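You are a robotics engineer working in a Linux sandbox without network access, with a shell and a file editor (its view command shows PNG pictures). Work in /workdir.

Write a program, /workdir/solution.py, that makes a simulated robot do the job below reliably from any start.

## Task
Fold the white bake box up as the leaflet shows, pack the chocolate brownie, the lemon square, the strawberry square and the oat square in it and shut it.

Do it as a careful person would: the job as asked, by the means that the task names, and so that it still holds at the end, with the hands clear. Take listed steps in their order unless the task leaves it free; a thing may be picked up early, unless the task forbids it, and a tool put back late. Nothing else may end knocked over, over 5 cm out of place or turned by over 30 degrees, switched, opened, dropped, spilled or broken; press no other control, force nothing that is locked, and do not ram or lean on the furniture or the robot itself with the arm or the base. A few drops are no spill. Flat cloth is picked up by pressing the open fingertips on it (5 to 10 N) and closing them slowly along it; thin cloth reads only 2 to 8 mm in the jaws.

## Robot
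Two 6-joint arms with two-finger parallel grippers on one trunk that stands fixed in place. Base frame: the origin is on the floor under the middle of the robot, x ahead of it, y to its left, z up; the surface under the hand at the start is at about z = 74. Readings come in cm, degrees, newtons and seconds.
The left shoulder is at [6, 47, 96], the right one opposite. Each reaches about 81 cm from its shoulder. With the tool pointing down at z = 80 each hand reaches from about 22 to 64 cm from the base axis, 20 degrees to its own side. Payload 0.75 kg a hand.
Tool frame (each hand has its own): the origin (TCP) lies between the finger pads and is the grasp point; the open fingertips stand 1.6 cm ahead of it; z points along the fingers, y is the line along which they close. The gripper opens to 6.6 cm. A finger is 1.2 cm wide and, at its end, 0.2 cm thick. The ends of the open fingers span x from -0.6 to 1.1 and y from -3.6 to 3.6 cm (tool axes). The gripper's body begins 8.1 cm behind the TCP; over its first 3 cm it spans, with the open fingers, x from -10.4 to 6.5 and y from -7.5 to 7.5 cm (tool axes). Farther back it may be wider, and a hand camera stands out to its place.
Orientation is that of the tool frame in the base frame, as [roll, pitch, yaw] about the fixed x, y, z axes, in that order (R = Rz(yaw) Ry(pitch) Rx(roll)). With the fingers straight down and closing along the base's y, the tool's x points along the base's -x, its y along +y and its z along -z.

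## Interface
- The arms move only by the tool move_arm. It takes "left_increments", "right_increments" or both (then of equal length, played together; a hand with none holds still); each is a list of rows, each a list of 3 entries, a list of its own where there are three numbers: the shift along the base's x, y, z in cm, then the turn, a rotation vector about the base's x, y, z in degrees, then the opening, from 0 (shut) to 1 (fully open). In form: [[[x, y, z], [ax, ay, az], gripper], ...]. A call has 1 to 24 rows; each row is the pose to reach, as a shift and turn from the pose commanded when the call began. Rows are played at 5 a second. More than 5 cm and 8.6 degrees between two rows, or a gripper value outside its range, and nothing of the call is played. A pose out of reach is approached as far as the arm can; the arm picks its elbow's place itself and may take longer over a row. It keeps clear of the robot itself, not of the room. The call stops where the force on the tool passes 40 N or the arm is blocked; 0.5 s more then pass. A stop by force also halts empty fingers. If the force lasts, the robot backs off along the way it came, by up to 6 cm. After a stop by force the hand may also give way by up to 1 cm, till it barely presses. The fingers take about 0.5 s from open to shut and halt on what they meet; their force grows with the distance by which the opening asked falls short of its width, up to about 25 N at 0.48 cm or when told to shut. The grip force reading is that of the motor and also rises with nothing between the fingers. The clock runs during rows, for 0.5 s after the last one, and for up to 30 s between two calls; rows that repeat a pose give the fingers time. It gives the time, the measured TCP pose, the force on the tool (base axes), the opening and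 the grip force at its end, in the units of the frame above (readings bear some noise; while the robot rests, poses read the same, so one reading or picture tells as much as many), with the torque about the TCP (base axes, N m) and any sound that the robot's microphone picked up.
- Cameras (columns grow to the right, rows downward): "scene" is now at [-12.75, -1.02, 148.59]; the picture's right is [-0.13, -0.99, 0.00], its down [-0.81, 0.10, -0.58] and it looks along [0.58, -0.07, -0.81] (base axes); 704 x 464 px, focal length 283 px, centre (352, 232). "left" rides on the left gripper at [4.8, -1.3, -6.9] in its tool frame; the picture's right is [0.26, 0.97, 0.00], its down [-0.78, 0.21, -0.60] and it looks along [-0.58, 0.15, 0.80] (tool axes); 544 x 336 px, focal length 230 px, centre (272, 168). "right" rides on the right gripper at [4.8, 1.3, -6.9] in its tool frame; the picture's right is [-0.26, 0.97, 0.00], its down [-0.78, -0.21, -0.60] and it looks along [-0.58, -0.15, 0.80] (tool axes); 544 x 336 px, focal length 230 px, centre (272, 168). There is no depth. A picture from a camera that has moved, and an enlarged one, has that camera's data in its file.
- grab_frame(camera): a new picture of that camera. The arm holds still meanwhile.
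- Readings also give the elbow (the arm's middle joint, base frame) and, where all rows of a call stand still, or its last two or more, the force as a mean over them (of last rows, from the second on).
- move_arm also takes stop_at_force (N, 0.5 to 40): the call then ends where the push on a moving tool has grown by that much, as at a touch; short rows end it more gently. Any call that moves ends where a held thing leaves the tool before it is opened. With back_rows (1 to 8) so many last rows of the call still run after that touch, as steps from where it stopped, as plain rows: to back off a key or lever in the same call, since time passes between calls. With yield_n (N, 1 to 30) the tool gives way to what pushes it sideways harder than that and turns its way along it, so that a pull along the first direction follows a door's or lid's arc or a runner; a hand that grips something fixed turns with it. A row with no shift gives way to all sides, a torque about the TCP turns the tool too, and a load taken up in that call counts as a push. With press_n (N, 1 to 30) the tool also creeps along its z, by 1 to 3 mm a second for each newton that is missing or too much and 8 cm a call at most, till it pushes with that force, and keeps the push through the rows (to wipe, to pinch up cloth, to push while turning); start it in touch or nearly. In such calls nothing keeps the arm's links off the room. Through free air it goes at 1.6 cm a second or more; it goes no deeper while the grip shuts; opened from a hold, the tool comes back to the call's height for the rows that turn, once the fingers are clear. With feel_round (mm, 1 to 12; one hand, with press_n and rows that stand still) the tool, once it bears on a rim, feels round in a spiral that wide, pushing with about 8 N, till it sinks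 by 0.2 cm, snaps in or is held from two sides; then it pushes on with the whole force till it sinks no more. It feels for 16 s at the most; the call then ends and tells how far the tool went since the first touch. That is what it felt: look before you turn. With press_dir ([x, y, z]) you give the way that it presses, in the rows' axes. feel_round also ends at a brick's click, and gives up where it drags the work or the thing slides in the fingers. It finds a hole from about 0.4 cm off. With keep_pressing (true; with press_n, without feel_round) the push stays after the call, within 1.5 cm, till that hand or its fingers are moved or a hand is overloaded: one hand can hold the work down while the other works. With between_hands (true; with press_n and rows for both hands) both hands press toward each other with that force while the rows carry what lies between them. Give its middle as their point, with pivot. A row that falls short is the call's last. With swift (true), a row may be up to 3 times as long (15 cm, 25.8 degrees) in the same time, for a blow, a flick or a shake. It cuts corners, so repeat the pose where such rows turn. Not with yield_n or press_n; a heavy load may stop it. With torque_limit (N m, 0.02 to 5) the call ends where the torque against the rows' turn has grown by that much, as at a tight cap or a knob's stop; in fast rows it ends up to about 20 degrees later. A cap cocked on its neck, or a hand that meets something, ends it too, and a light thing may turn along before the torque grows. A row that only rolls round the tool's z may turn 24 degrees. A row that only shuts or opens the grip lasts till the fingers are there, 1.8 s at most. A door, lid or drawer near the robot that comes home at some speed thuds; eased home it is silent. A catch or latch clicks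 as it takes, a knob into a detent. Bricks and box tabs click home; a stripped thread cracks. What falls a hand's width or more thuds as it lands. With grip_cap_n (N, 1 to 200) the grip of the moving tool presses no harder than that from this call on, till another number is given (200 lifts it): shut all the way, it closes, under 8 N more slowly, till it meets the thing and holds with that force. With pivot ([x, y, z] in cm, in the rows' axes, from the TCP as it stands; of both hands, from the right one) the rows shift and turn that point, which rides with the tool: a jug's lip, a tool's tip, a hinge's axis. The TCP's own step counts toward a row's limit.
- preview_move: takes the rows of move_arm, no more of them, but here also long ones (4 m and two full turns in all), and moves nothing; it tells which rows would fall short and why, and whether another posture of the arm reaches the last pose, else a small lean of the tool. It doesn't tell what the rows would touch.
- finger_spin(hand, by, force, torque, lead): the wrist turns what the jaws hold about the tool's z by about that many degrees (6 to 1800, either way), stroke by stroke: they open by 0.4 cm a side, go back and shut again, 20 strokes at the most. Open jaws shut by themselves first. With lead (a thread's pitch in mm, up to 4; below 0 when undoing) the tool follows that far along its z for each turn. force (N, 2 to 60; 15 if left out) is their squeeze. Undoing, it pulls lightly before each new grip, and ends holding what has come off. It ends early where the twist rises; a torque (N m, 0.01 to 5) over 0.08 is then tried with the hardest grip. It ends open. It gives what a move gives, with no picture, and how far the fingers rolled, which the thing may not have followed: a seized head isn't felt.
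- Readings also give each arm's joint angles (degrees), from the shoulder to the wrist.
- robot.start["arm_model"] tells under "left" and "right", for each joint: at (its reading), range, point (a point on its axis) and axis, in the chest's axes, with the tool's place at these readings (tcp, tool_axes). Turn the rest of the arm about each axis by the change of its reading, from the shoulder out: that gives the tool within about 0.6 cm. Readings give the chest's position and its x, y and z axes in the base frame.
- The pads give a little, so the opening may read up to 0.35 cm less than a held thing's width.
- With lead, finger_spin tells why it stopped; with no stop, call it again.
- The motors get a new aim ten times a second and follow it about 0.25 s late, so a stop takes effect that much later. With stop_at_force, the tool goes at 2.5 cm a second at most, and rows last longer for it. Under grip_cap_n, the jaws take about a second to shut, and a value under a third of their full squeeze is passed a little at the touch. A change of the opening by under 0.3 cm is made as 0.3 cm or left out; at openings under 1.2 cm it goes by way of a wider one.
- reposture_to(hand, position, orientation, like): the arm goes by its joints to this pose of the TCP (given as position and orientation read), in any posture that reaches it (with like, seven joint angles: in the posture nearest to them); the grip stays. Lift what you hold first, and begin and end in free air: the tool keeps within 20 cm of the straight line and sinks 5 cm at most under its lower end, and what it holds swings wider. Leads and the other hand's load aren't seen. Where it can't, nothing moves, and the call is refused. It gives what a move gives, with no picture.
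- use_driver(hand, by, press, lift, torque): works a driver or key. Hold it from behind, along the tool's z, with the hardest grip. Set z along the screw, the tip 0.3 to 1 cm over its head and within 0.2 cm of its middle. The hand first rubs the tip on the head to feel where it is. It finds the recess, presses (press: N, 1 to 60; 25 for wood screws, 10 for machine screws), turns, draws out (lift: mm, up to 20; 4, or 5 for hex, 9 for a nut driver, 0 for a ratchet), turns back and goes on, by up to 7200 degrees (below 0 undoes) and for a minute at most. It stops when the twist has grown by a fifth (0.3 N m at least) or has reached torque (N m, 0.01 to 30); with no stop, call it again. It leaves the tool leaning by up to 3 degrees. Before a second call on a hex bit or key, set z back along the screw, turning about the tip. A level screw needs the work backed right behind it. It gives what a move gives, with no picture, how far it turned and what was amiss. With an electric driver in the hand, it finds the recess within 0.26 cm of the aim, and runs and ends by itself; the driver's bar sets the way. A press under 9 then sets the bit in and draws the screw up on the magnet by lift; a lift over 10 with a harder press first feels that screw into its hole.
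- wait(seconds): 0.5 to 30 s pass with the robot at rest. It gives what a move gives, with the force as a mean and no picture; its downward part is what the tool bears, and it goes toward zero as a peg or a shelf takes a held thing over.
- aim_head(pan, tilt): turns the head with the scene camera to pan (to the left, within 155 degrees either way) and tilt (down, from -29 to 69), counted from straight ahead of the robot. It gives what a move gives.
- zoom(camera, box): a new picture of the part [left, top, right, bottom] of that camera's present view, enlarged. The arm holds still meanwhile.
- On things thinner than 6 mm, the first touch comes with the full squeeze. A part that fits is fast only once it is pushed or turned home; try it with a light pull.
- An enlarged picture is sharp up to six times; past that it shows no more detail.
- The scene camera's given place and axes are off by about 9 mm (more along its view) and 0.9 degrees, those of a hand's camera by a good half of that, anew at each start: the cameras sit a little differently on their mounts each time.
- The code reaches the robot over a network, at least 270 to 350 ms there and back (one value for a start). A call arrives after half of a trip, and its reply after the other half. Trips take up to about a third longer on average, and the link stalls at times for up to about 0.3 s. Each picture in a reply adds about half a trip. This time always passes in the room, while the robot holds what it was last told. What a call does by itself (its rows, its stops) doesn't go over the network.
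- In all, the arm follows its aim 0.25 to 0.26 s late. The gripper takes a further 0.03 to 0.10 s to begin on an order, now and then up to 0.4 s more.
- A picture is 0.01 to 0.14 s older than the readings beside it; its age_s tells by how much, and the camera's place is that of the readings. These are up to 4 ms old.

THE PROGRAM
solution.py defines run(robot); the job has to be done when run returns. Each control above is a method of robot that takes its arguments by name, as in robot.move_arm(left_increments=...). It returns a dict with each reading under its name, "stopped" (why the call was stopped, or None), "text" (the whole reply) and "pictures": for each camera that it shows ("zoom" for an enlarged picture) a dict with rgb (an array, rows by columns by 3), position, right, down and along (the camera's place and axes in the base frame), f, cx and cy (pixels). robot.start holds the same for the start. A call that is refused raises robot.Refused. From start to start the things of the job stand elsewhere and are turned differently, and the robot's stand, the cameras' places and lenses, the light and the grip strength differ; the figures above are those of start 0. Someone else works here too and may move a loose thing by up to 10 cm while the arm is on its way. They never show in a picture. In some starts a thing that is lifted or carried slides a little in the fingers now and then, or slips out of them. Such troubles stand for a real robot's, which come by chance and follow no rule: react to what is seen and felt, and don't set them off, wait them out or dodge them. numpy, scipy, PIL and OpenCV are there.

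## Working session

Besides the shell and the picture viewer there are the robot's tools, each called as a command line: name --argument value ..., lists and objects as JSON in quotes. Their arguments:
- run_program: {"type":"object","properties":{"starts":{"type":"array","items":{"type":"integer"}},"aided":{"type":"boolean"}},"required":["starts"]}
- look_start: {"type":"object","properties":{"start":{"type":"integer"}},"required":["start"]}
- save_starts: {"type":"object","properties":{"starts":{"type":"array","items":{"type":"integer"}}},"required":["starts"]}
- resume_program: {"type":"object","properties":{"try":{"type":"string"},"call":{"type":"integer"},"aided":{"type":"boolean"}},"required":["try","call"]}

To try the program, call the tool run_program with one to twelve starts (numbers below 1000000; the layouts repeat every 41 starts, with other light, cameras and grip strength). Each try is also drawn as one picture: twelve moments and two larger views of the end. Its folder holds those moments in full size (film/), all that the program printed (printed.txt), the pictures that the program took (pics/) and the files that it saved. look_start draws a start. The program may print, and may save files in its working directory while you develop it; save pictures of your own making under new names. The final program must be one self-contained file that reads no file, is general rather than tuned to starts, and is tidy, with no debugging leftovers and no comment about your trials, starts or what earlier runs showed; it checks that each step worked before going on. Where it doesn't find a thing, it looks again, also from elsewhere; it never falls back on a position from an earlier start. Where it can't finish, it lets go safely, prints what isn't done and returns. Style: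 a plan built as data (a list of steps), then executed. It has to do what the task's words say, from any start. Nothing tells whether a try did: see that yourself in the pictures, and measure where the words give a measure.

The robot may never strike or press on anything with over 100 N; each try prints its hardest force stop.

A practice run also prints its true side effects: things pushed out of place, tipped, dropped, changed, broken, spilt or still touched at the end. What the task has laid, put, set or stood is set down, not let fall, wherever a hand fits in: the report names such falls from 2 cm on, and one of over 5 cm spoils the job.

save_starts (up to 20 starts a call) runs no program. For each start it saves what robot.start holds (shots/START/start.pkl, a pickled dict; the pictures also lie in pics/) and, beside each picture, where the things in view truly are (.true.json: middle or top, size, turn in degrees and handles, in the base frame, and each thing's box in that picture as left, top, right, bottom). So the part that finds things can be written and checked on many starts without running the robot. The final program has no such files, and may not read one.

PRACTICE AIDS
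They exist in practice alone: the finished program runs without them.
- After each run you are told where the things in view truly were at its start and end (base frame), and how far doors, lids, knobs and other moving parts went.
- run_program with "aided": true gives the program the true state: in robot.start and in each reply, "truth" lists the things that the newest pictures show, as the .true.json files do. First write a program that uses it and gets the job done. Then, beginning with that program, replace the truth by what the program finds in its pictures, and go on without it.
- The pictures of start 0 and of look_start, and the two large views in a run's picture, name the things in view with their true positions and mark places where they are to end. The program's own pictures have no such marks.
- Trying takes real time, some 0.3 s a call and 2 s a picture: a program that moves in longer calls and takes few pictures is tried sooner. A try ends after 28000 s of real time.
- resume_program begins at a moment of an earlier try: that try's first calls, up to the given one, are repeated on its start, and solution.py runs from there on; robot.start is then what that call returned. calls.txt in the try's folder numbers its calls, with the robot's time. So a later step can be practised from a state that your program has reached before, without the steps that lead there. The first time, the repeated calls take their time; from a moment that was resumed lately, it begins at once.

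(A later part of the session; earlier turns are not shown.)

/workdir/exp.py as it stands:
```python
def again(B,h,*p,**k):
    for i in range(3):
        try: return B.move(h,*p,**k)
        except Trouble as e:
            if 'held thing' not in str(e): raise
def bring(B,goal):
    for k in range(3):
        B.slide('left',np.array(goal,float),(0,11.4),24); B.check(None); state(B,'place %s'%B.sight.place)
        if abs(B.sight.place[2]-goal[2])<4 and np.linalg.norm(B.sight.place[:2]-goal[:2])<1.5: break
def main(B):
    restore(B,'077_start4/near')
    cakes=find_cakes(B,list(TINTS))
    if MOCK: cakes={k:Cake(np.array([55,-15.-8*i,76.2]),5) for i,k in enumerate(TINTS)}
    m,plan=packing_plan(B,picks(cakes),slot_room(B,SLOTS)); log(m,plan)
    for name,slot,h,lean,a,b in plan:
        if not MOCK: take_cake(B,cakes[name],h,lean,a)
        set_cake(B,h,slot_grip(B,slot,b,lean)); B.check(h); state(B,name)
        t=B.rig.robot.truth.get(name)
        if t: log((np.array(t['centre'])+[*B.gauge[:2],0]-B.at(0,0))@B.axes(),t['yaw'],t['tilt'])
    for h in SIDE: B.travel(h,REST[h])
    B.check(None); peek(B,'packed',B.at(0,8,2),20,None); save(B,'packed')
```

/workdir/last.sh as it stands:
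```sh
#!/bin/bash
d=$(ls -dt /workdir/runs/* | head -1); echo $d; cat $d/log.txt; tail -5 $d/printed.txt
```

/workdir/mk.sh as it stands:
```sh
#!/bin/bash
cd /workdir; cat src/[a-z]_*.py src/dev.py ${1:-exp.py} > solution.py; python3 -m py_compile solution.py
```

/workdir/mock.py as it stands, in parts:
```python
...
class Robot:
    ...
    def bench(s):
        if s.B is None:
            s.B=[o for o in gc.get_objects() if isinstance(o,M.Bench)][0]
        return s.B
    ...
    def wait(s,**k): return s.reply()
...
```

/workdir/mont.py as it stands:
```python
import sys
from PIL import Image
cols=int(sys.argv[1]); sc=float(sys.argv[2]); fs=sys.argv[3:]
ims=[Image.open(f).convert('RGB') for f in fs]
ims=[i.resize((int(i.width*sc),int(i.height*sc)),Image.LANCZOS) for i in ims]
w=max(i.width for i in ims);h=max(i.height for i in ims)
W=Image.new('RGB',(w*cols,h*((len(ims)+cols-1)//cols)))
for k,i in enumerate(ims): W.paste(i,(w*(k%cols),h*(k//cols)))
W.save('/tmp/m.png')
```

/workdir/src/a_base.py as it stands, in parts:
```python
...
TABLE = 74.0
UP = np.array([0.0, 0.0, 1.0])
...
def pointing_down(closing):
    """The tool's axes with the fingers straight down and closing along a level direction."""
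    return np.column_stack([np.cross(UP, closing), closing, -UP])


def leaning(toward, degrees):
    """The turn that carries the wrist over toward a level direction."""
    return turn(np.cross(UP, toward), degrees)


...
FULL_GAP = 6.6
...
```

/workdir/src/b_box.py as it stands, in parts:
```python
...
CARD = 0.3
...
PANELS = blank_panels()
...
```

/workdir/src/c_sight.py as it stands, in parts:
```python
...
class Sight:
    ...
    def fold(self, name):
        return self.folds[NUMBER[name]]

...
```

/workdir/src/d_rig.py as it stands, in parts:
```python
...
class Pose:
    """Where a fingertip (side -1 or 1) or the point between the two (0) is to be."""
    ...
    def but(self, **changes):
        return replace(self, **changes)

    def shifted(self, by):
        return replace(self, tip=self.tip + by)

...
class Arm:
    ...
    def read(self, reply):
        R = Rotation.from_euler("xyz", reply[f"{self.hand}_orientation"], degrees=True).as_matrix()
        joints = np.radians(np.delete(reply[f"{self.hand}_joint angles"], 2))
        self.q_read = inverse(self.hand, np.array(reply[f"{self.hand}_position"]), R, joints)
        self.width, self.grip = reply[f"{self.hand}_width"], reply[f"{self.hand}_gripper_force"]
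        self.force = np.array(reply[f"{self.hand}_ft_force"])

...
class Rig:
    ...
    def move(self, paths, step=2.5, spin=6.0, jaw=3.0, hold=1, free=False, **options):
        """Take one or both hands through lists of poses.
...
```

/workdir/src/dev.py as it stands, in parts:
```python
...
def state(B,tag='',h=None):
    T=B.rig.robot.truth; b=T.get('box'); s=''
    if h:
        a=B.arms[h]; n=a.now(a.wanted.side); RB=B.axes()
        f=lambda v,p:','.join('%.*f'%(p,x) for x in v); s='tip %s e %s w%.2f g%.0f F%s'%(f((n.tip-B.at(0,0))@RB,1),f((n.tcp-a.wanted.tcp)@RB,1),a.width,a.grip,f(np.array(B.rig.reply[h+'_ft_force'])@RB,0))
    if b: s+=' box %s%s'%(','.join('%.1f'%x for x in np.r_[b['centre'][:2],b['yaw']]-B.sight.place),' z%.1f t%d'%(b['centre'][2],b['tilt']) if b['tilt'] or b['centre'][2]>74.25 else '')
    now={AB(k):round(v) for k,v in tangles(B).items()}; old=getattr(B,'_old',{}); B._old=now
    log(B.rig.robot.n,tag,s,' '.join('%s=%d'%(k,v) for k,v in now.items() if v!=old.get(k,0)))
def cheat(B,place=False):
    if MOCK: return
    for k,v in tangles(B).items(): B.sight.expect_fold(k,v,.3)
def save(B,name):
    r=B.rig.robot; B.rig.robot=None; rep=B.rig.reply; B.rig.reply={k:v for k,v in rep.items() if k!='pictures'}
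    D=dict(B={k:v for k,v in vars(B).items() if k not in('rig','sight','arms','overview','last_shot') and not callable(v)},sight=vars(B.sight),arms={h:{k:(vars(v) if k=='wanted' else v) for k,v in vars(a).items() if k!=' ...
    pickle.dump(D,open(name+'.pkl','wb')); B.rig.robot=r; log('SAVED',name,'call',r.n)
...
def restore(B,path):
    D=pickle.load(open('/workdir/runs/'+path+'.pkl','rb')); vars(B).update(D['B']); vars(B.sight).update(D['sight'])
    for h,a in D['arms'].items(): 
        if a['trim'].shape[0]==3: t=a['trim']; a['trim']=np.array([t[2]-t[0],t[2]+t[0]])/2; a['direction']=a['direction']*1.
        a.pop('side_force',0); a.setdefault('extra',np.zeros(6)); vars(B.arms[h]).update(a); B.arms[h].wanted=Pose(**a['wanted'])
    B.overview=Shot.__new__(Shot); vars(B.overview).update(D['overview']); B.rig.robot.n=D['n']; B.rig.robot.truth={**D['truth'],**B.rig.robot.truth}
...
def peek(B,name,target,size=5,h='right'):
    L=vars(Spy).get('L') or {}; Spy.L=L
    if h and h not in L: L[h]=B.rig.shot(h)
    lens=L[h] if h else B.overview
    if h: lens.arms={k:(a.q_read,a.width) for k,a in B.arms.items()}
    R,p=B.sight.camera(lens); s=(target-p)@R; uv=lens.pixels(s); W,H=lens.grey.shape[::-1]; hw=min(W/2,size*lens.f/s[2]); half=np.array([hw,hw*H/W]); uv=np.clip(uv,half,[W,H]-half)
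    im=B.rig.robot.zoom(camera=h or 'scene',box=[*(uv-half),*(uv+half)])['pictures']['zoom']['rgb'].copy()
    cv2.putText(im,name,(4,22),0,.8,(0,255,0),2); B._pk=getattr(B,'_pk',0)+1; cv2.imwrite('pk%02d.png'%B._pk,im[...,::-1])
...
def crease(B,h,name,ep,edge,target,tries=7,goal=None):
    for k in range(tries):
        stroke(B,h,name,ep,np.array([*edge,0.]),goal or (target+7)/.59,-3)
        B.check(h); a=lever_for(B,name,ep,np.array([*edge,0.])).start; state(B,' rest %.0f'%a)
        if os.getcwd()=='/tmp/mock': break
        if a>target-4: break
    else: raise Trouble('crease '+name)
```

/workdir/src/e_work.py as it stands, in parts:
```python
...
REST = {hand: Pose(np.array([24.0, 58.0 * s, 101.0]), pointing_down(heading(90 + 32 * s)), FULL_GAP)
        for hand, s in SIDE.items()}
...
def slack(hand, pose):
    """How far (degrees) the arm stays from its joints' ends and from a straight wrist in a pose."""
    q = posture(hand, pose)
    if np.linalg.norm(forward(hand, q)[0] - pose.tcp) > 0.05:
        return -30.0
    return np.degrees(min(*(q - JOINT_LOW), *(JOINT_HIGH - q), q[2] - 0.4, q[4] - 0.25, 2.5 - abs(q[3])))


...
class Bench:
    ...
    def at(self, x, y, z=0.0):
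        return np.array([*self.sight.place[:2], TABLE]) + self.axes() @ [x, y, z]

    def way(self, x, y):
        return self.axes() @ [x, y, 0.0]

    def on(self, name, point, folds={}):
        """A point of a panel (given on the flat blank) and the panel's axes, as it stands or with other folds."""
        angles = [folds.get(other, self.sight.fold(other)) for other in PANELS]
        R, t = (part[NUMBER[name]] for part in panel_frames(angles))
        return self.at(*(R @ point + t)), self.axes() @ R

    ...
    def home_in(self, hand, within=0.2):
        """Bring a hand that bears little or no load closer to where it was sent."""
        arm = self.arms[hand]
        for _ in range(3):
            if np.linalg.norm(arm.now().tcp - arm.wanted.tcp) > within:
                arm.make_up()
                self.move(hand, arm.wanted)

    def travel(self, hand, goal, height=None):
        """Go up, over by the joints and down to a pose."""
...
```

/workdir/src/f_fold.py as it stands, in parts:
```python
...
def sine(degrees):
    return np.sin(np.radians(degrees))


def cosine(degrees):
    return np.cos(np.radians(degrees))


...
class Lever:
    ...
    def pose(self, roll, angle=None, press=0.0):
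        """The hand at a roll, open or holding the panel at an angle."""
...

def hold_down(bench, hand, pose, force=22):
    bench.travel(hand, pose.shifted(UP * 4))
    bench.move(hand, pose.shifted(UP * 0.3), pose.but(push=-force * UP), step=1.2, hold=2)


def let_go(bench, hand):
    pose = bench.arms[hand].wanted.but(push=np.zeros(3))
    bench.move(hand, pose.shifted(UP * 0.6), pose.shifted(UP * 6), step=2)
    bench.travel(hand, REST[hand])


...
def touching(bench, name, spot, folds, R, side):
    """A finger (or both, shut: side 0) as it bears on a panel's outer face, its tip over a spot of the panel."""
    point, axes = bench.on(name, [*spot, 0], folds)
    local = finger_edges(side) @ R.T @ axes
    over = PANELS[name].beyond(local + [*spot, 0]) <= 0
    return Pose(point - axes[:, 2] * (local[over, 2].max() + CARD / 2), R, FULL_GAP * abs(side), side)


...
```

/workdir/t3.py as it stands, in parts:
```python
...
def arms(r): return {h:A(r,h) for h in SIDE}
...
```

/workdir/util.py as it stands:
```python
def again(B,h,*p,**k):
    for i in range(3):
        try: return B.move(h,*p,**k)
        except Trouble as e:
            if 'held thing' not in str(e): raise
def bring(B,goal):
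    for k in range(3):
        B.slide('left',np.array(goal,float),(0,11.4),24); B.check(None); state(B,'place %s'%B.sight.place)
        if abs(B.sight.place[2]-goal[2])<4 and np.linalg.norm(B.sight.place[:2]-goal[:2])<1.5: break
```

```bash
cd /workdir
cat > src/g_lid.py <<'E'


# --------------------------------------------------------------------------
# The lid
# --------------------------------------------------------------------------

def from_behind(bench, lean):
    return leaning(bench.way(0, 1), lean) @ pointing_down(bench.way(0, 1))


def on_flap(bench, lid, depth):
    """The shut fingers at the foot of the flap, that much deeper than touching it."""
    flap = bench.sight.fold("lid flap")
    beyond = (0.7 * cosine(flap) + CARD / 2) / sine(flap) + 0.15 - depth
    tip = bench.on("lid", PANELS["lid flap"].crease + [0, beyond, 0.7], {"back wall": 0, "lid": lid})[0]
    return Pose(tip, from_behind(bench, 51), 0.0)


def on_back(bench, name, radius, wall, lid, lean=51):
    """The shut fingers on the outside of the back wall or the lid."""
    spot = (0, PANELS[name].crease[1] + radius)
    return touching(bench, name, spot, {"back wall": wall, "lid": lid}, from_behind(bench, lean), 0)


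def hold_front(bench):
    options = [Pose(bench.at(0, -7.85, 5.6), leaning(bench.way(0, -1), 40) @ pointing_down(bench.way(s, 0)))
               for s in (-1, 1)]
    hold_down(bench, "right", max(options, key=lambda pose: slack("right", pose)), 10)


def walk(bench, tag, path, every=1, **options):
    for k in range(0, len(path), every):
        bench.move("left", *path[k:k + every], step=1.5, hold=0, **options)
        state(bench, tag, "left")


def raise_lid(bench):
    start = on_flap(bench, 0, -1.5)
    bench.travel("left", start.shifted(UP * 5))
    bench.move("left", start, hold=2)
    bench.home_in("left", 0.3)
    walk(bench, 'scoop', [on_flap(bench, a, 0.65) for a in range(0, 101, 10)], 2)
    walk(bench, 'back', [on_flap(bench, a, 0.65) for a in range(90, 39, -10)] + [on_flap(bench, 36, -2.5)], 4)
    save(bench, 'half')
    under = [on_back(bench, "lid", 13, 0, a, 70) for a in range(24, 81, 14)]
    down = [on_back(bench, "lid", r, 0, a, lean) for r, a, lean in ((8, 80, 60), (4, 78, 52), (1.6, 76, 51))]
    walk(bench, 'under', [under[0].shifted(bench.way(0, 5))] + under, 3)
    walk(bench, 'down', down)
    lift = [on_back(bench, "lid", 1.6, b, 74 - 0.25 * b) for b in range(0, 61, 12)]
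    walk(bench, 'lift', lift, 2)
    walk(bench, 'lower', [on_back(bench, "lid", 1.6, b, 0.5 * b + 28) for b in (48, 36, 24, 12)], 2)
    save(bench, 'standing')
    push = [on_back(bench, "back wall", 3.8, b, 50) for b in (18, 30, 42, 54, 66, 78, 90)]
    walk(bench, 'push', [push[0].shifted(bench.way(0, 2.5))] + push, 2)
    peek(bench, 'pushed', bench.at(0, 4, 7), 18, None)
    save(bench, 'pushed')
    walk(bench, 'ease', push[-2:0:-1] + [push[1].shifted(bench.way(0, 8) + UP * 2)], 3)
    peek(bench, 'rest', bench.at(0, 8, 8), 20, None)
E
cat > main.py <<'E'
def main(B):
    restore(B,'079_start4/packed')
    hold_front(B); state(B,'held','right')
    raise_lid(B); save(B,'raised')
E
cat util.py main.py > exp.py; ./mk.sh; python3 mock.py 4 2>&1 | tail -1; grep -v SAVED /tmp/mock/log.txt | cut -c1-40 | paste - - - 
```

```text
mock ok; limit rows 0 [] []
724 held tip -0.0,-7.8,5.6 e -0.0,0.0,0.	727 scoop tip -0.0,29.7,3.7 e -0.0,0.0,0	728 scoop tip -0.0,27.5,9.0 e -0.0,0.0,0
729 scoop tip -0.0,23.7,13.2 e -0.0,-0.0	730 scoop tip 0.0,18.6,15.8 e 0.0,-0.0,0	731 scoop tip 0.0,13.0,16.6 e 0.0,-0.0,0
732 scoop tip 0.0,10.1,16.2 e 0.0,-0.0,0	733 back tip -0.0,21.3,14.7 e 0.0,0.0,-0	734 back tip 0.0,29.1,12.2 e 0.0,0.0,0.0
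735 under tip -0.0,24.2,7.8 e -0.0,0.0,0	736 under tip 0.0,16.2,12.9 e -0.0,-0.0,	737 down tip 0.0,15.3,8.0 e 0.0,0.0,0.0 
738 down tip -0.0,14.8,4.0 e -0.0,-0.0,0	739 down tip -0.0,14.3,1.6 e -0.0,0.0,0.	740 lift tip -0.0,14.0,2.7 e -0.0,-0.0,0
741 lift tip 0.0,12.6,4.7 e 0.0,0.0,0.0 	742 lift tip 0.0,10.5,6.0 e 0.0,-0.0,0.0	743 lower tip 0.0,13.2,4.6 e 0.0,0.0,0.0
744 lower tip -0.0,15.9,1.1 e -0.0,-0.0,	745 push tip -0.0,12.7,-0.0 e -0.0,0.0,0	746 push tip 0.0,11.9,2.2 e 0.0,-0.0,0.0
747 push tip 0.0,10.5,3.5 e 0.0,-0.0,0.0	748 push tip 0.0,8.9,4.0 e 0.0,-0.0,0.0 	750 ease tip 0.0,11.2,3.0 e 0.0,-0.0,0.0
751 ease tip -0.0,20.5,3.2 e -0.0,0.0,0.		
```

```bash
cd /workdir; python3 - <<'E'
p='/workdir/src/g_lid.py'; s=open(p).read()
s=s.replace('''    return touching(bench, name, spot, {"back wall": wall, "lid": lid}, from_behind(bench, lean), 0)
''','''    pose = touching(bench, name, spot, {"back wall": wall, "lid": lid}, from_behind(bench, lean), 0)
    return pose.shifted(UP * max(0.0, TABLE + 0.7 - pose.tip[2]))
''')
open(p,'w').write(s)
E
./mk.sh
```

```text
(no output)
```

resume_program --try "079_start4" --call 721 --aided true

```text
start 4: the program ran to its end; ended at 1675 s after 32 calls; force stops 0; side effects: none; picture: runs/080_start4/film.png
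truly, at the start (base frame, cm): white bake box middle [34.0, 7.1, 74.1], turned -34.0 degrees; chocolate brownie middle [54.0, -15.1, 76.2], turned -172.0 degrees; white bake box inside top [34.1, 7.2, 74.3], turned -34.0 degrees; lemon square middle [55.6, -23.2, 76.2], turned -179.0 degrees; strawberry square middle [55.6, -31.4, 76.2], turned -173.0 degrees; oat square middle [57.1, -39.5, 76.2], turned -177.0 degrees; slate board middle [55.6, -27.3, 74.6], turned -175.0 degrees; white bake box front wall middle [27.7, -2.1, 74.1], turned to -0.0 degrees (shut 90.0, open 0.0); white bake box wall top middle [26.1, -4.4, 74.1], turned to -0.0 degrees (shut 90.0, open 0.0); white bake box left side middle [25.3, 13.1, 74.1], turned to 0.0 degrees (shut 90.0, open 0.0); white bake box right front ear middle [36.4, -8.2, 74.1], turned to -0.0 degrees (shut 90.0, open 0.0); white bake box inner wall middle [24.6, -6.7, 74.1], turned to 0.0 degrees (shut 90.0, open 0.0); white bake box right side middle [42.8, 1.1, 74.1], turned to 0.0 degrees (shut 90.0, open 0.0); white bake box back wall middle [40.3, 16.2, 74.1], turned to -0.0 degrees (shut 90.0, open 0.0); white bake box left back ear middle [31.6, 22.2, 74.1], turned to 0.0 degrees (shut 90.0, open 0.0); white bake box right back ear middle [49.0, 10.2, 74.1], turned to 0.0 degrees (shut 90.0, open 0.0)
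truly, at the end (base frame, cm): white bake box middle [34.1, 3.0, 74.1], turned 1.0 degrees; chocolate brownie middle [31.0, 0.0, 75.3], turned 91.0 degrees; white bake box inside top [34.1, 3.1, 74.3], turned 1.0 degrees; lemon square middle [31.0, 6.3, 75.3], turned -89.0 degrees; strawberry square middle [37.0, 6.2, 75.3], turned -89.0 degrees; oat square middle [37.3, 0.2, 75.3], turned 1.0 degrees; white bake box wall top middle [34.2, -5.4, 79.1], turned to 86.1 degrees (shut 90.0, open 0.0); white bake box inner wall middle [34.2, -5.0, 76.7], turned to 93.0 degrees (shut 90.0, open 0.0); white bake box front wall middle [34.2, -5.7, 76.6], turned to 89.4 degrees (shut 90.0, open 0.0); white bake box lid middle [33.7, 24.7, 74.2], turned to -0.1 degrees (shut 90.0, open 0.0); white bake box lid flap middle [33.6, 34.2, 75.6], turned to 45.4 degrees (shut 90.0, open 0.0); white bake box left lid wing middle [26.2, 24.9, 76.0], turned to 96.1 degrees (shut 90.0, open 0.0); white bake box right lid wing middle [41.2, 25.1, 76.0], turned to 95.5 degrees (shut 90.0, open 0.0); white bake box left side middle [25.9, 2.8, 76.6], turned to 89.1 degrees (shut 90.0, open 0.0); white bake box right side middle [42.3, 3.1, 76.6], turned to 89.1 degrees (shut 90.0, open 0.0); white bake box back wall middle [33.9, 14.1, 74.2], turned to 0.0 degrees (shut 90.0, open 0.0)
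truly, parts that move: white bake box front wall turns from 90 (shut) to 0 (open) degrees: -0 at the start, -0 to 89.4 on the way, 89.4 at the end; white bake box wall top turns from 90 (shut) to 0 (open) degrees: -0 at the start, -0 to 86.2 on the way, 86.1 at the end; white bake box left side turns from 90 (shut) to 0 (open) degrees: 0 at the start, 0 to 89.1 on the way, 89.1 at the end; white bake box right front ear turns from 90 (shut) to 0 (open) degrees: -0 at the start, -0 to -0 on the way, -0 at the end; white bake box inner wall turns from 90 (shut) to 0 (open) degrees: 0 at the start, 0 to 93 on the way, 93 at the end; white bake box right side turns from 90 (shut) to 0 (open) degrees: 0 at the start, 0 to 89.1 on the way, 89.1 at the end; white bake box back wall turns from 90 (shut) to 0 (open) degrees: -0 at the start, -0 to -0 on the way, 0 at the end; white bake box left back ear turns from 90 (shut) to 0 (open) degrees: 0 at the start, 0 to 92.2 on the way, 92.1 at the end
```

```bash
cd /workdir; ./last.sh | cut -c1-135 | head -50; python3 mont.py 2 .8 $(ls -d runs/* | tail -1)/pk*.png
```

```text
/workdir/runs/080_start4
724 held tip -0.1,-7.8,5.7 e -0.1,0.0,0.1 w6.56 g0 F1,-0,5 box 0.5,0.3,0.0 
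728 scoop tip -0.2,29.7,3.8 e -0.2,0.0,0.1 w0.00 g21 F2,1,-4 box 0.7,-1.2,0.0 lf=55 lid=3
729 scoop tip -0.1,27.6,9.2 e -0.1,0.1,0.2 w0.00 g22 F3,1,-3 box 0.8,-2.0,0.0 lf=61 lid=9
730 scoop tip -0.0,23.8,13.4 e -0.0,0.1,0.2 w0.00 g22 F-0,2,-2 box 0.8,-2.3,0.0 lf=58 lid=0
731 scoop tip -0.0,18.8,16.0 e -0.0,0.1,0.2 w0.00 g22 F-0,1,-4 box 0.8,-2.3,0.0 
732 scoop tip -0.1,13.2,16.3 e -0.1,0.2,-0.2 w0.00 g22 F-3,1,1 box 0.8,-2.3,0.0 
733 scoop tip -0.0,10.3,16.0 e -0.0,0.2,-0.2 w0.00 g22 F-3,2,2 box 0.8,-2.3,0.0 
734 back tip -0.0,21.2,14.7 e -0.0,-0.0,-0.1 w0.00 g22 F1,-0,0 box 0.8,-2.3,0.0 
735 back tip -0.1,29.1,12.4 e -0.1,-0.0,0.2 w0.00 g21 F0,0,-4 box 0.8,-2.3,0.0 
SAVED half call 735
736 under tip -0.2,24.3,8.0 e -0.2,0.1,0.2 w0.00 g21 F3,1,-3 box 0.8,-2.3,0.0 
737 under tip -0.1,16.2,13.2 e -0.1,0.1,0.3 w0.00 g21 F-0,0,-4 box 0.8,-2.3,0.0 
738 down tip -0.2,15.4,8.0 e -0.2,0.1,0.0 w0.00 g22 F-2,1,2 box 0.8,-2.3,0.0 
739 down tip -0.3,14.9,3.9 e -0.2,0.2,-0.1 w0.00 g22 F-3,1,1 box 0.8,-2.3,0.0 
740 down tip -0.3,14.6,1.5 e -0.3,0.2,-0.1 w0.00 g21 F-2,2,3 box 0.8,-2.3,0.0 
741 lift tip -0.2,14.1,2.9 e -0.2,0.1,0.2 w0.00 g21 F2,-1,-4 box 0.8,-2.3,0.0 
742 lift tip -0.1,12.8,4.9 e -0.1,0.2,0.2 w0.00 g22 F-1,-0,-3 box 0.8,-2.3,0.0 
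743 lift tip 0.0,10.6,6.2 e 0.0,0.1,0.2 w0.00 g21 F0,-0,-2 box 0.8,-2.3,0.0 
744 lower tip -0.3,13.4,4.4 e -0.3,0.1,-0.2 w0.00 g21 F1,0,0 box 0.8,-2.3,0.0 
745 lower tip -0.6,16.0,1.0 e -0.6,0.1,-0.1 w0.00 g22 F-0,-1,3 box 0.8,-2.3,0.0 lf=43
SAVED standing call 745
746 push tip -0.4,13.0,0.5 e -0.4,0.3,-0.1 w0.00 g22 F-2,1,3 box 0.8,-2.3,0.0 
747 push tip -0.1,12.1,2.4 e -0.1,0.2,0.2 w0.00 g22 F0,-0,-4 box 0.8,-2.3,0.0 
748 push tip -0.1,10.6,3.7 e -0.1,0.1,0.2 w0.00 g22 F-1,1,-3 box 0.8,-2.3,0.0 
749 push tip -0.1,9.2,4.0 e -0.1,0.2,0.0 w0.00 g21 F-2,2,3 box 0.8,-2.3,0.0 
SAVED pushed call 750
751 ease tip -0.4,11.4,2.7 e -0.4,0.1,-0.3 w0.00 g22 F1,-1,1 box 0.8,-2.3,0.0 
752 ease tip -0.2,20.5,3.3 e -0.2,0.0,0.2 w0.00 g22 F2,-1,-4 box 0.8,-2.2,0.0 lf=45
SAVED raised call 753
```

```bash
cd /workdir; ls runs/080_start4/pics | sed -n 1,40p | tr '\n' ' '; ls runs/080_start4/film | tr '\n' ' '; tail -32 runs/080_start4/calls.txt | head -9 | cut -c1-200
```

```text
804_zoom.json 804_zoom.png 834_zoom.json 834_zoom.png 837_zoom.json 837_zoom.png 00_1416s.png 01_1416s.png 02_1491s.png 03_1491s.png 04_1491s.png 05_1572s.png 06_1572s.png 07_1654s.png 08_1654s.png 09_1654s.png 10_1675s.png 11_1675s.png 722 1617.6 s move_arm
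723 1619.4 s move_arm
724 1621.9 s move_arm
725 1626.9 s move_arm
726 1628.6 s move_arm
727 1629.9 s move_arm
728 1631.7 s move_arm
729 1633.4 s move_arm
730 1635.1 s move_arm
```

```bash
cd /workdir; python3 - <<'E'
p='/workdir/src/f_fold.py'; s=open(p).read()
a=s.index("def hold_down("); b=s.index("def let_go(")
s=s[:a]+'''def bear_down(bench, hand, pose, force, **options):
    """Press on, from a pose in touch, until the arm's reading shows a force."""
    push = force + 4
    for _ in range(4):
        bench.move(hand, pose.but(push=-push * UP), step=1.2, hold=2, **options)
        lack = force - bench.arms[hand].force[2]
        if lack < 2.5:
            break
        push += min(lack, 9)


def hold_down(bench, hand, pose, force=17):
    bench.travel(hand, pose.shifted(UP * 4))
    bench.move(hand, pose.shifted(UP * 0.6), hold=2)
    bench.home_in(hand, 0.3)
    bear_down(bench, hand, pose, force)


'''+s[b:]
open(p,'w').write(s)
E
sed -i 's/slack("right", pose)), 10)/slack("right", pose)), 15)/' src/g_lid.py; ./mk.sh; python3 mock.py 4 2>&1 | tail -1
```

```text
mock ok; limit rows 0 [] []
```

resume_program --try "079_start4" --call 721 --aided true

```text
start 4: the program ran to its end; ended at 1679 s after 36 calls; force stops 0; side effects: none; picture: runs/081_start4/film.png
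truly, at the start (base frame, cm): white bake box middle [34.0, 7.1, 74.1], turned -34.0 degrees; chocolate brownie middle [54.0, -15.1, 76.2], turned -172.0 degrees; white bake box inside top [34.1, 7.2, 74.3], turned -34.0 degrees; lemon square middle [55.6, -23.2, 76.2], turned -179.0 degrees; strawberry square middle [55.6, -31.4, 76.2], turned -173.0 degrees; oat square middle [57.1, -39.5, 76.2], turned -177.0 degrees; slate board middle [55.6, -27.3, 74.6], turned -175.0 degrees; white bake box front wall middle [27.7, -2.1, 74.1], turned to -0.0 degrees (shut 90.0, open 0.0); white bake box wall top middle [26.1, -4.4, 74.1], turned to -0.0 degrees (shut 90.0, open 0.0); white bake box left side middle [25.3, 13.1, 74.1], turned to 0.0 degrees (shut 90.0, open 0.0); white bake box right front ear middle [36.4, -8.2, 74.1], turned to -0.0 degrees (shut 90.0, open 0.0); white bake box inner wall middle [24.6, -6.7, 74.1], turned to 0.0 degrees (shut 90.0, open 0.0); white bake box right side middle [42.8, 1.1, 74.1], turned to 0.0 degrees (shut 90.0, open 0.0); white bake box back wall middle [40.3, 16.2, 74.1], turned to -0.0 degrees (shut 90.0, open 0.0); white bake box left back ear middle [31.6, 22.2, 74.1], turned to 0.0 degrees (shut 90.0, open 0.0); white bake box right back ear middle [49.0, 10.2, 74.1], turned to 0.0 degrees (shut 90.0, open 0.0)
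truly, at the end (base frame, cm): white bake box middle [34.5, -0.3, 74.1], turned 1.0 degrees; chocolate brownie middle [31.4, -3.2, 75.3], turned 91.0 degrees; white bake box inside top [34.5, -0.1, 74.3], turned 1.0 degrees; lemon square middle [31.4, 3.0, 75.3], turned -88.0 degrees; strawberry square middle [37.5, 3.0, 75.3], turned -89.0 degrees; oat square middle [37.7, -3.0, 75.3], turned 1.0 degrees; white bake box wall top middle [34.6, -8.6, 79.1], turned to 86.6 degrees (shut 90.0, open 0.0); white bake box inner wall middle [34.6, -8.2, 76.7], turned to 92.6 degrees (shut 90.0, open 0.0); white bake box front wall middle [34.6, -9.0, 76.6], turned to 89.4 degrees (shut 90.0, open 0.0); white bake box lid flap middle [33.9, 31.4, 75.0], turned to 25.1 degrees (shut 90.0, open 0.0); white bake box lid middle [34.1, 21.5, 74.1], turned to -0.0 degrees (shut 90.0, open 0.0); white bake box left side middle [26.3, -0.4, 76.6], turned to 89.1 degrees (shut 90.0, open 0.0); white bake box left lid wing middle [26.6, 21.7, 76.0], turned to 96.1 degrees (shut 90.0, open 0.0); white bake box right lid wing middle [41.6, 21.9, 76.0], turned to 95.5 degrees (shut 90.0, open 0.0); white bake box right side middle [42.7, -0.1, 76.6], turned to 89.1 degrees (shut 90.0, open 0.0); white bake box left back ear middle [28.9, 7.9, 76.6], turned to 92.1 degrees (shut 90.0, open 0.0)
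truly, parts that move: white bake box front wall turns from 90 (shut) to 0 (open) degrees: -0 at the start, -0 to 90.7 on the way, 89.4 at the end; white bake box wall top turns from 90 (shut) to 0 (open) degrees: -0 at the start, -0 to 86.6 on the way, 86.6 at the end; white bake box left side turns from 90 (shut) to 0 (open) degrees: 0 at the start, 0 to 89.1 on the way, 89.1 at the end; white bake box right front ear turns from 90 (shut) to 0 (open) degrees: -0 at the start, -0 to -0 on the way, -0 at the end; white bake box inner wall turns from 90 (shut) to 0 (open) degrees: 0 at the start, 0 to 92.9 on the way, 92.6 at the end; white bake box right side turns from 90 (shut) to 0 (open) degrees: 0 at the start, 0 to 89.1 on the way, 89.1 at the end; white bake box back wall turns from 90 (shut) to 0 (open) degrees: -0 at the start, -0 to -0 on the way, 0 at the end; white bake box left back ear turns from 90 (shut) to 0 (open) degrees: 0 at the start, 0 to 92.2 on the way, 92.1 at the end
```

```bash
cd /workdir; ./last.sh | cut -c1-135 | sed 's/ w0.00 g2[0-9]//' | head -50; python3 mont.py 2 .8 $(ls -d runs/* | tail -1)/pk*.png
```

```text
/workdir/runs/081_start4
726 held tip -0.1,-8.0,5.6 e -0.1,-0.2,0.0 w6.56 g0 F-2,-2,17 box 0.5,0.3,0.0 
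732 scoop tip -0.2,29.8,3.8 e -0.2,0.1,0.1 F3,0,-4 box 1.0,-2.7,0.0 wt=87 lf=36 lid=3
733 scoop tip -0.0,27.7,9.1 e -0.0,0.2,0.1 F2,1,-3 box 1.0,-2.8,0.0 lf=45 lid=9
734 scoop tip 0.0,23.8,13.3 e 0.0,0.1,0.1 F-0,1,-2 box 1.2,-5.5,0.0 z74.3 t1 lf=44 lid=4
735 scoop tip 0.1,18.7,16.1 e 0.1,0.1,0.2 F0,0,-3 box 1.2,-5.5,0.0 lf=38
736 scoop tip -0.0,13.0,16.5 e -0.0,0.1,-0.1 F-3,2,0 box 1.2,-5.5,0.0 lid=0
737 scoop tip -0.0,10.2,16.0 e -0.0,0.1,-0.2 F-3,2,1 box 1.2,-5.5,0.0 
738 back tip -0.1,21.2,14.7 e -0.1,-0.0,-0.1 F1,-2,2 box 1.2,-5.5,0.0 
739 back tip -0.0,29.1,12.4 e -0.0,0.0,0.2 F-1,0,-4 box 1.2,-5.5,0.0 
SAVED half call 739
740 under tip -0.1,24.3,8.0 e -0.1,0.1,0.2 F2,1,-3 box 1.2,-5.5,0.0 
741 under tip -0.1,16.2,13.1 e -0.1,0.1,0.2 F-0,1,-3 box 1.2,-5.5,0.0 
742 down tip -0.2,15.5,8.0 e -0.2,0.2,0.1 F-3,1,2 box 1.2,-5.5,0.0 
743 down tip -0.2,15.0,3.9 e -0.2,0.2,-0.1 F-3,1,2 box 1.2,-5.5,0.0 
744 down tip -0.3,14.6,1.5 e -0.3,0.2,-0.1 F-3,1,4 box 1.2,-5.5,0.0 lf=28
745 lift tip -0.2,14.2,2.9 e -0.2,0.2,0.2 F3,-1,-3 box 1.2,-5.5,0.0 lf=27
746 lift tip -0.1,12.8,4.9 e -0.1,0.2,0.2 F-2,0,-3 box 1.2,-5.5,0.0 
747 lift tip -0.0,10.7,6.2 e -0.0,0.2,0.2 F0,0,-3 box 1.2,-5.5,0.0 
748 lower tip -0.2,13.4,4.5 e -0.2,0.2,-0.1 F1,-1,1 box 1.2,-5.5,0.0 
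749 lower tip -0.4,16.0,1.2 e -0.4,0.1,0.0 F1,-2,3 box 1.2,-5.5,0.0 lf=11
SAVED standing call 749
750 push tip -0.2,12.9,0.6 e -0.2,0.2,-0.1 F-2,1,3 box 1.2,-5.5,0.0 lf=21
751 push tip 0.1,12.0,2.4 e 0.1,0.1,0.2 F2,-1,-3 box 1.2,-5.5,0.0 
752 push tip -0.1,10.6,3.7 e -0.1,0.1,0.2 F-1,2,-3 box 1.2,-5.5,0.0 
753 push tip -0.1,9.1,4.0 e -0.1,0.2,0.1 F-1,2,1 box 1.2,-5.5,0.0 
SAVED pushed call 754
755 ease tip -0.3,11.4,2.9 e -0.2,0.2,-0.1 F0,-1,0 box 1.2,-5.5,0.0 
756 ease tip -0.2,20.4,3.4 e -0.2,-0.0,0.3 F2,-1,-4 box 1.2,-5.5,0.0 lf=25
SAVED raised call 757
```

```bash
cd /workdir; sed -i 's/start = on_flap(bench, 0, -1.5)/start = on_flap(bench, 0, -3.2)/' src/g_lid.py; ./mk.sh
```

```text
(no output)
```

resume_program --try "079_start4" --call 721 --aided true

```text
start 4: the program ran to its end; ended at 1677 s after 34 calls; force stops 0; side effects: bake box roll is still touched; picture: runs/082_start4/film.png
truly, at the start (base frame, cm): white bake box middle [34.0, 7.1, 74.1], turned -34.0 degrees; chocolate brownie middle [54.0, -15.1, 76.2], turned -172.0 degrees; white bake box inside top [34.1, 7.2, 74.3], turned -34.0 degrees; lemon square middle [55.6, -23.2, 76.2], turned -179.0 degrees; strawberry square middle [55.6, -31.4, 76.2], turned -173.0 degrees; oat square middle [57.1, -39.5, 76.2], turned -177.0 degrees; slate board middle [55.6, -27.3, 74.6], turned -175.0 degrees; white bake box front wall middle [27.7, -2.1, 74.1], turned to -0.0 degrees (shut 90.0, open 0.0); white bake box wall top middle [26.1, -4.4, 74.1], turned to -0.0 degrees (shut 90.0, open 0.0); white bake box left side middle [25.3, 13.1, 74.1], turned to 0.0 degrees (shut 90.0, open 0.0); white bake box right front ear middle [36.4, -8.2, 74.1], turned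 to -0.0 degrees (shut 90.0, open 0.0); white bake box inner wall middle [24.6, -6.7, 74.1], turned to 0.0 degrees (shut 90.0, open 0.0); white bake box right side middle [42.8, 1.1, 74.1], turned to 0.0 degrees (shut 90.0, open 0.0); white bake box back wall middle [40.3, 16.2, 74.1], turned to -0.0 degrees (shut 90.0, open 0.0); white bake box left back ear middle [31.6, 22.2, 74.1], turned to 0.0 degrees (shut 90.0, open 0.0); white bake box right back ear middle [49.0, 10.2, 74.1], turned to 0.0 degrees (shut 90.0, open 0.0)
truly, at the end (base frame, cm): white bake box middle [34.1, 5.3, 74.1], turned 0.0 degrees; chocolate brownie middle [31.1, 1.9, 75.3], turned 95.0 degrees; white bake box inside top [34.1, 5.4, 74.3], turned 0.0 degrees; lemon square middle [30.8, 7.0, 75.3], turned -80.0 degrees; strawberry square middle [37.6, 6.9, 75.3], turned -97.0 degrees; oat square middle [37.3, 1.8, 75.3], turned -5.0 degrees; white bake box wall top middle [34.0, -3.0, 79.1], turned to 86.2 degrees (shut 90.0, open 0.0); white bake box front wall middle [34.0, -3.4, 76.6], turned to 90.5 degrees (shut 90.0, open 0.0); white bake box inner wall middle [34.0, -2.6, 76.7], turned to 92.9 degrees (shut 90.0, open 0.0); white bake box left front ear middle [28.8, -3.0, 76.6], turned to 90.6 degrees (shut 90.0, open 0.0); white bake box lid middle [34.2, 18.1, 85.3], turned to 49.9 degrees (shut 90.0, open 0.0); white bake box back wall middle [34.2, 15.9, 75.7], turned to 37.9 degrees (shut 90.0, open 0.0); white bake box right side middle [42.3, 5.2, 76.6], turned to 89.1 degrees (shut 90.0, open 0.0); white bake box left side middle [25.9, 5.3, 76.6], turned to 89.1 degrees (shut 90.0, open 0.0); white bake box left back ear middle [28.7, 13.5, 76.6], turned to 92.7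 degrees (shut 90.0, open 0.0); white bake box left lid wing middle [26.7, 16.3, 85.7], turned to 96.3 degrees (shut 90.0, open 0.0)
truly, parts that move: white bake box front wall turns from 90 (shut) to 0 (open) degrees: -0 at the start, -0 to 90.6 on the way, 90.5 at the end; white bake box wall top turns from 90 (shut) to 0 (open) degrees: -0 at the start, -0 to 86.2 on the way, 86.2 at the end; white bake box left side turns from 90 (shut) to 0 (open) degrees: 0 at the start, 0 to 89.1 on the way, 89.1 at the end; white bake box right front ear turns from 90 (shut) to 0 (open) degrees: -0 at the start, -0 to -0 on the way, -0 at the end; white bake box inner wall turns from 90 (shut) to 0 (open) degrees: 0 at the start, 0 to 92.9 on the way, 92.9 at the end; white bake box right side turns from 90 (shut) to 0 (open) degrees: 0 at the start, 0 to 89.1 on the way, 89.1 at the end; white bake box back wall turns from 90 (shut) to 0 (open) degrees: -0 at the start, -0 to 83.6 on the way, 37.9 at the end; white bake box left back ear turns from 90 (shut) to 0 (open) degrees: 0 at the start, 0 to 137.7 on the way, 92.7 at the end
```

```bash
cd /workdir; ./last.sh | cut -c1-135 | sed 's/ w0.00 g2[0-9]//' | head -50; python3 mont.py 2 .8 $(ls -d runs/* | tail -1)/pk*.png
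```

```text
/workdir/runs/082_start4
726 held tip -0.1,-7.9,5.6 e -0.1,-0.1,0.0 w6.56 g0 F-1,-3,14 box 0.5,0.3,0.0 fw=90
730 scoop tip -0.1,30.0,3.9 e -0.1,0.3,0.2 F3,4,-3 box 0.5,0.3,0.0 lf=75 lid=6
731 scoop tip -0.1,27.8,9.1 e -0.1,0.3,0.1 F2,5,-2 box 0.5,0.3,0.0 lf=58 lid=16
732 scoop tip -0.0,23.9,13.4 e -0.0,0.3,0.2 F-2,2,-1 box 0.6,0.3,-1.0 lid=44
733 scoop tip -0.0,18.8,16.0 e -0.0,0.2,0.2 F-1,2,-1 box 0.6,0.3,-1.0 lid=68
734 scoop tip 0.0,13.1,16.5 e 0.0,0.1,-0.1 F-3,2,2 box 0.6,0.3,-1.0 lid=92
735 scoop tip 0.0,10.2,16.2 e -0.0,0.1,0.0 F-3,3,4 box 0.6,0.3,-1.0 rbe=100 lid=101
736 back tip -0.1,21.3,14.7 e -0.1,0.0,0.0 F0,-1,1 box 0.6,0.3,-1.0 lbe=93 lid=62
737 back tip -0.1,29.0,12.5 e -0.1,-0.1,0.3 F-1,-1,-3 box 0.6,0.3,-1.0 lid=43
SAVED half call 737
738 under tip -0.1,24.3,7.9 e -0.1,0.1,0.2 F3,1,-4 box 0.6,0.3,-1.0 
739 under tip -0.0,16.3,13.1 e -0.0,0.1,0.2 F-1,0,-3 box 0.6,0.3,-1.0 bw=4 lid=76
740 down tip -0.2,15.5,8.0 e -0.2,0.2,-0.0 F-2,2,2 box 0.6,0.3,-1.0 rbe=91 lid=74
741 down tip -0.2,15.0,4.0 e -0.2,0.2,0.0 F-2,3,1 box 0.6,0.3,-1.0 bw=2 lid=75
742 down tip -0.3,14.5,1.6 e -0.3,0.2,-0.1 F-3,0,3 box 0.6,0.3,-1.0 
743 lift tip -0.2,14.3,2.7 e -0.2,0.3,-0.1 F2,1,-4 box 0.6,0.3,-1.0 bw=6 lid=74
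744 lift tip 0.1,13.0,4.8 e 0.0,0.3,0.1 F-0,4,-3 box 0.6,0.3,-1.0 bw=9 rbe=92 lid=94
745 lift tip 0.5,11.1,6.2 e 0.5,0.6,0.3 F1,7,-0 box 0.6,0.3,-1.0 bw=28 lbe=138 rbe=137 llw=105 lid=92 rlw=105
746 lower tip -0.3,13.4,4.4 e -0.3,0.2,-0.2 F2,1,1 box 0.6,0.3,-1.0 bw=16 lbe=93 rbe=92 llw=96 lid=81 rlw=96
747 lower tip -0.5,16.1,1.0 e -0.4,0.2,-0.2 F1,-1,1 box 0.6,0.3,-1.0 bw=11 rbe=91 lid=58
SAVED standing call 747
748 push tip -0.3,13.5,0.3 e -0.2,0.8,-0.3 F-4,14,5 box 0.6,0.3,-1.0 fw=91 bw=9 lid=72
749 push tip 0.1,12.8,1.9 e 0.1,0.8,-0.2 F-0,11,-1 box 0.8,0.1,-1.0 bw=29 lid=51
750 push tip 0.1,11.0,3.5 e 0.1,0.5,0.1 F1,4,-3 box 0.8,0.1,-1.0 fw=90 bw=59 lid=50
751 push tip 0.0,9.3,3.9 e -0.0,0.4,-0.0 F-3,6,3 box 0.8,0.1,-1.0 bw=83
SAVED pushed call 752
753 ease tip -0.3,11.4,2.8 e -0.3,0.2,-0.1 F1,-1,0 box 0.8,0.1,-1.0 bw=51 lfe=91
754 ease tip -0.2,20.4,3.4 e -0.2,-0.0,0.2 F2,-1,-5 box 0.8,0.1,-1.0 bw=38
SAVED raised call 755
```

View /tmp/m.png

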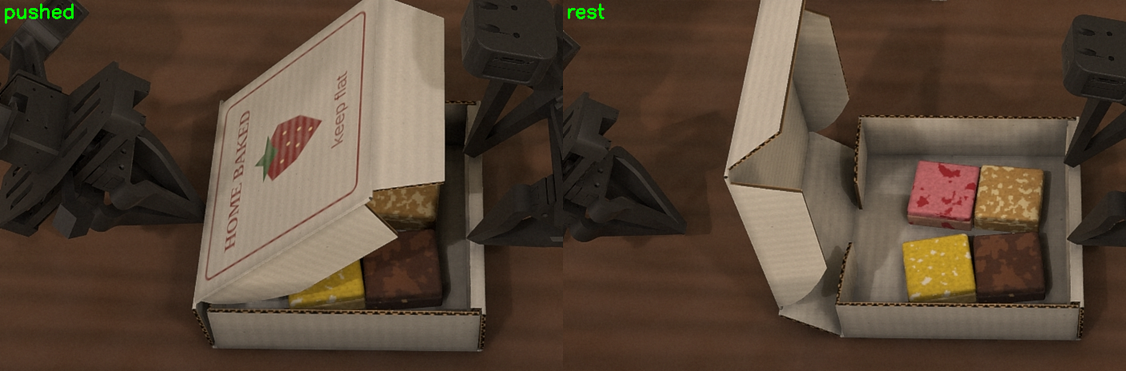

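```bash
cd /workdir
cat >> src/g_lid.py <<'E'


def at_front(bench, y, z, lean=38):
    """The right hand's open fingers side by side, their foremost corners at a place over or before the box."""
    options = [leaning(bench.way(0, -1), lean) @ pointing_down(bench.way(s, 0)) for s in (-1, 1)]
    poses = [Pose(bench.at(0, y - 0.6 * cosine(lean), z - 0.6 * sine(lean)), R) for R in options]
    return max(poses, key=lambda pose: slack("right", pose))


def astride(bench, wall, lean, gap=FULL_GAP):
    """The left hand with its lower fingertip on the back wall."""
    tip = bench.on("back wall", [0, PANELS["back wall"].crease[1] + 3.5, -CARD / 2], {"back wall": wall})[0]
    return Pose(tip, from_behind(bench, lean), gap, 1, push=0.11 * max(0, wall - 40) * bench.way(0, -1))


def bowing(bench, lid):
    """The same, bowed so far that the upper fingertip holds the lid at an angle."""
    slope = 90 - lid
    return astride(bench, 89, slope + np.degrees(np.arcsin(1.75 * cosine(slope) / FULL_GAP)))


def shut_lid(bench):
    stop = at_front(bench, -8.8, 4.2)
    bench.travel("right", stop.shifted(bench.way(0, -1.5) + UP * 4), 8)
    bench.move("right", stop.shifted(bench.way(0, -1.5)), stop, hold=2)
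    bench.home_in("right"); state(bench, 'stop', 'right')
    first = on_back(bench, "back wall", 3.5, 32, 50)
    bench.travel("left", first.shifted(bench.way(0, 9) + UP * 3), 5)
    bench.move("left", first.shifted(bench.way(0, 2)), hold=2)
    bench.home_in("left", 0.3)
    walk(bench, 'push', [first, on_back(bench, "back wall", 3.5, 48, 50, 56), astride(bench, 62, 60, 0.0), astride(bench, 70, 64, 0.0)], 2)
    walk(bench, 'open', [astride(bench, 70, 66), astride(bench, 80, 62), astride(bench, 89, 56)], jaw=1)
    walk(bench, 'bow', [bowing(bench, 62), bowing(bench, 72)], spin=4)
    peek(bench, 'bowed', bench.at(0, 0, 6), 16, None)
    bench.move("right", at_front(bench, -11.5, 4.5), at_front(bench, -11.5, 7.7), hold=2); state(bench, 'off', 'right')
    save(bench, 'bowed')
    for y, z in ((-9.5, 7.5), (-8.2, 6.7), (-6.7, 6.4)):
        bench.move("right", at_front(bench, y, z).but(push=2 * bench.way(0, 1)), step=0.8); state(bench, 'tuck', 'right')
    peek(bench, 'tucked', bench.at(0, -4, 6), 12, None)
    walk(bench, 'bow', [bowing(bench, 79)], spin=3)
    bench.rig.move({"left": [bowing(bench, 85)], "right": [at_front(bench, -7.8, 6.4)]}, spin=2); state(bench, 'in', 'left')
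    bench.move("right", at_front(bench, -10, 6.6), at_front(bench, -9, 10), at_front(bench, -6.3, 9.5)); state(bench, 'over', 'right')
    peek(bench, 'in', bench.at(0, -4, 6), 12, None)
    save(bench, 'in')
    for f in (0, 8, 16):
        bench.move("right", at_front(bench, -6.5, 6.0).but(push=-f * UP), step=1, hold=2); state(bench, 'press', 'right')
    bench.move("left", bench.arms["left"].wanted.but(push=np.zeros(3)).shifted(bench.way(0, 2) + UP * 3)); state(bench, 'left off', 'left')
    bench.travel("left", REST["left"])
    let_go(bench, "right"); state(bench, 'free')
    for _ in range(2):
        bench.rig.robot.wait(seconds=30); bench.check(None); state(bench, 'later')
    peek(bench, 'shut', bench.at(0, 0, 4), 14, None)
E
cat > main.py <<'E'
def main(B):
    restore(B,'082_start4/raised'); cheat(B)
    p=B.arms['right'].wanted.but(push=np.zeros(3)); B.move('right',p.shifted(UP*1),p.shifted(UP*3+B.way(0,-3))); B.check(None)
    shut_lid(B); save(B,'shut')
E
cat util.py main.py > exp.py; ./mk.sh; python3 mock.py 4 2>&1 | tail -1; grep -v SAVED /tmp/mock/log.txt | cut -c1-32 | paste - - - -
```

```text
mock ok; limit rows 0 [] []
758 stop tip -0.0,-9.3,3.8 e -0.	761 push tip -0.0,11.4,2.4 e -0.	762 push tip 0.0,10.0,3.4 e 0.0,	763 open tip -0.0,10.0,3.4 e -0.
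764 open tip -0.0,9.4,3.6 e -0.0	765 open tip 0.0,8.9,3.6 e 0.0,0	766 bow tip 0.0,8.9,3.6 e 0.0,-0	767 bow tip -0.0,8.9,3.6 e -0.0,
769 off tip 0.0,-12.0,7.3 e 0.0,	770 tuck tip -0.0,-10.0,7.1 e -0	771 tuck tip 0.0,-8.7,6.3 e 0.0,	772 tuck tip 0.0,-7.2,6.0 e 0.0,
774 bow tip 0.0,8.9,3.6 e 0.0,0.	775 in tip 0.0,8.9,3.6 e 0.0,0.0	776 over tip -0.0,-6.8,9.1 e -0.	778 press tip -0.0,-7.0,5.6 e -0
779 press tip -0.0,-7.0,5.6 e -0	780 press tip -0.0,-7.0,5.6 e -0	781 left off tip 0.0,10.9,6.6 e 	785 free  box 0.7,1.9,-35.0 
786 later  box 0.7,1.9,-35.0 	787 later  box 0.7,1.9,-35.0 		
```

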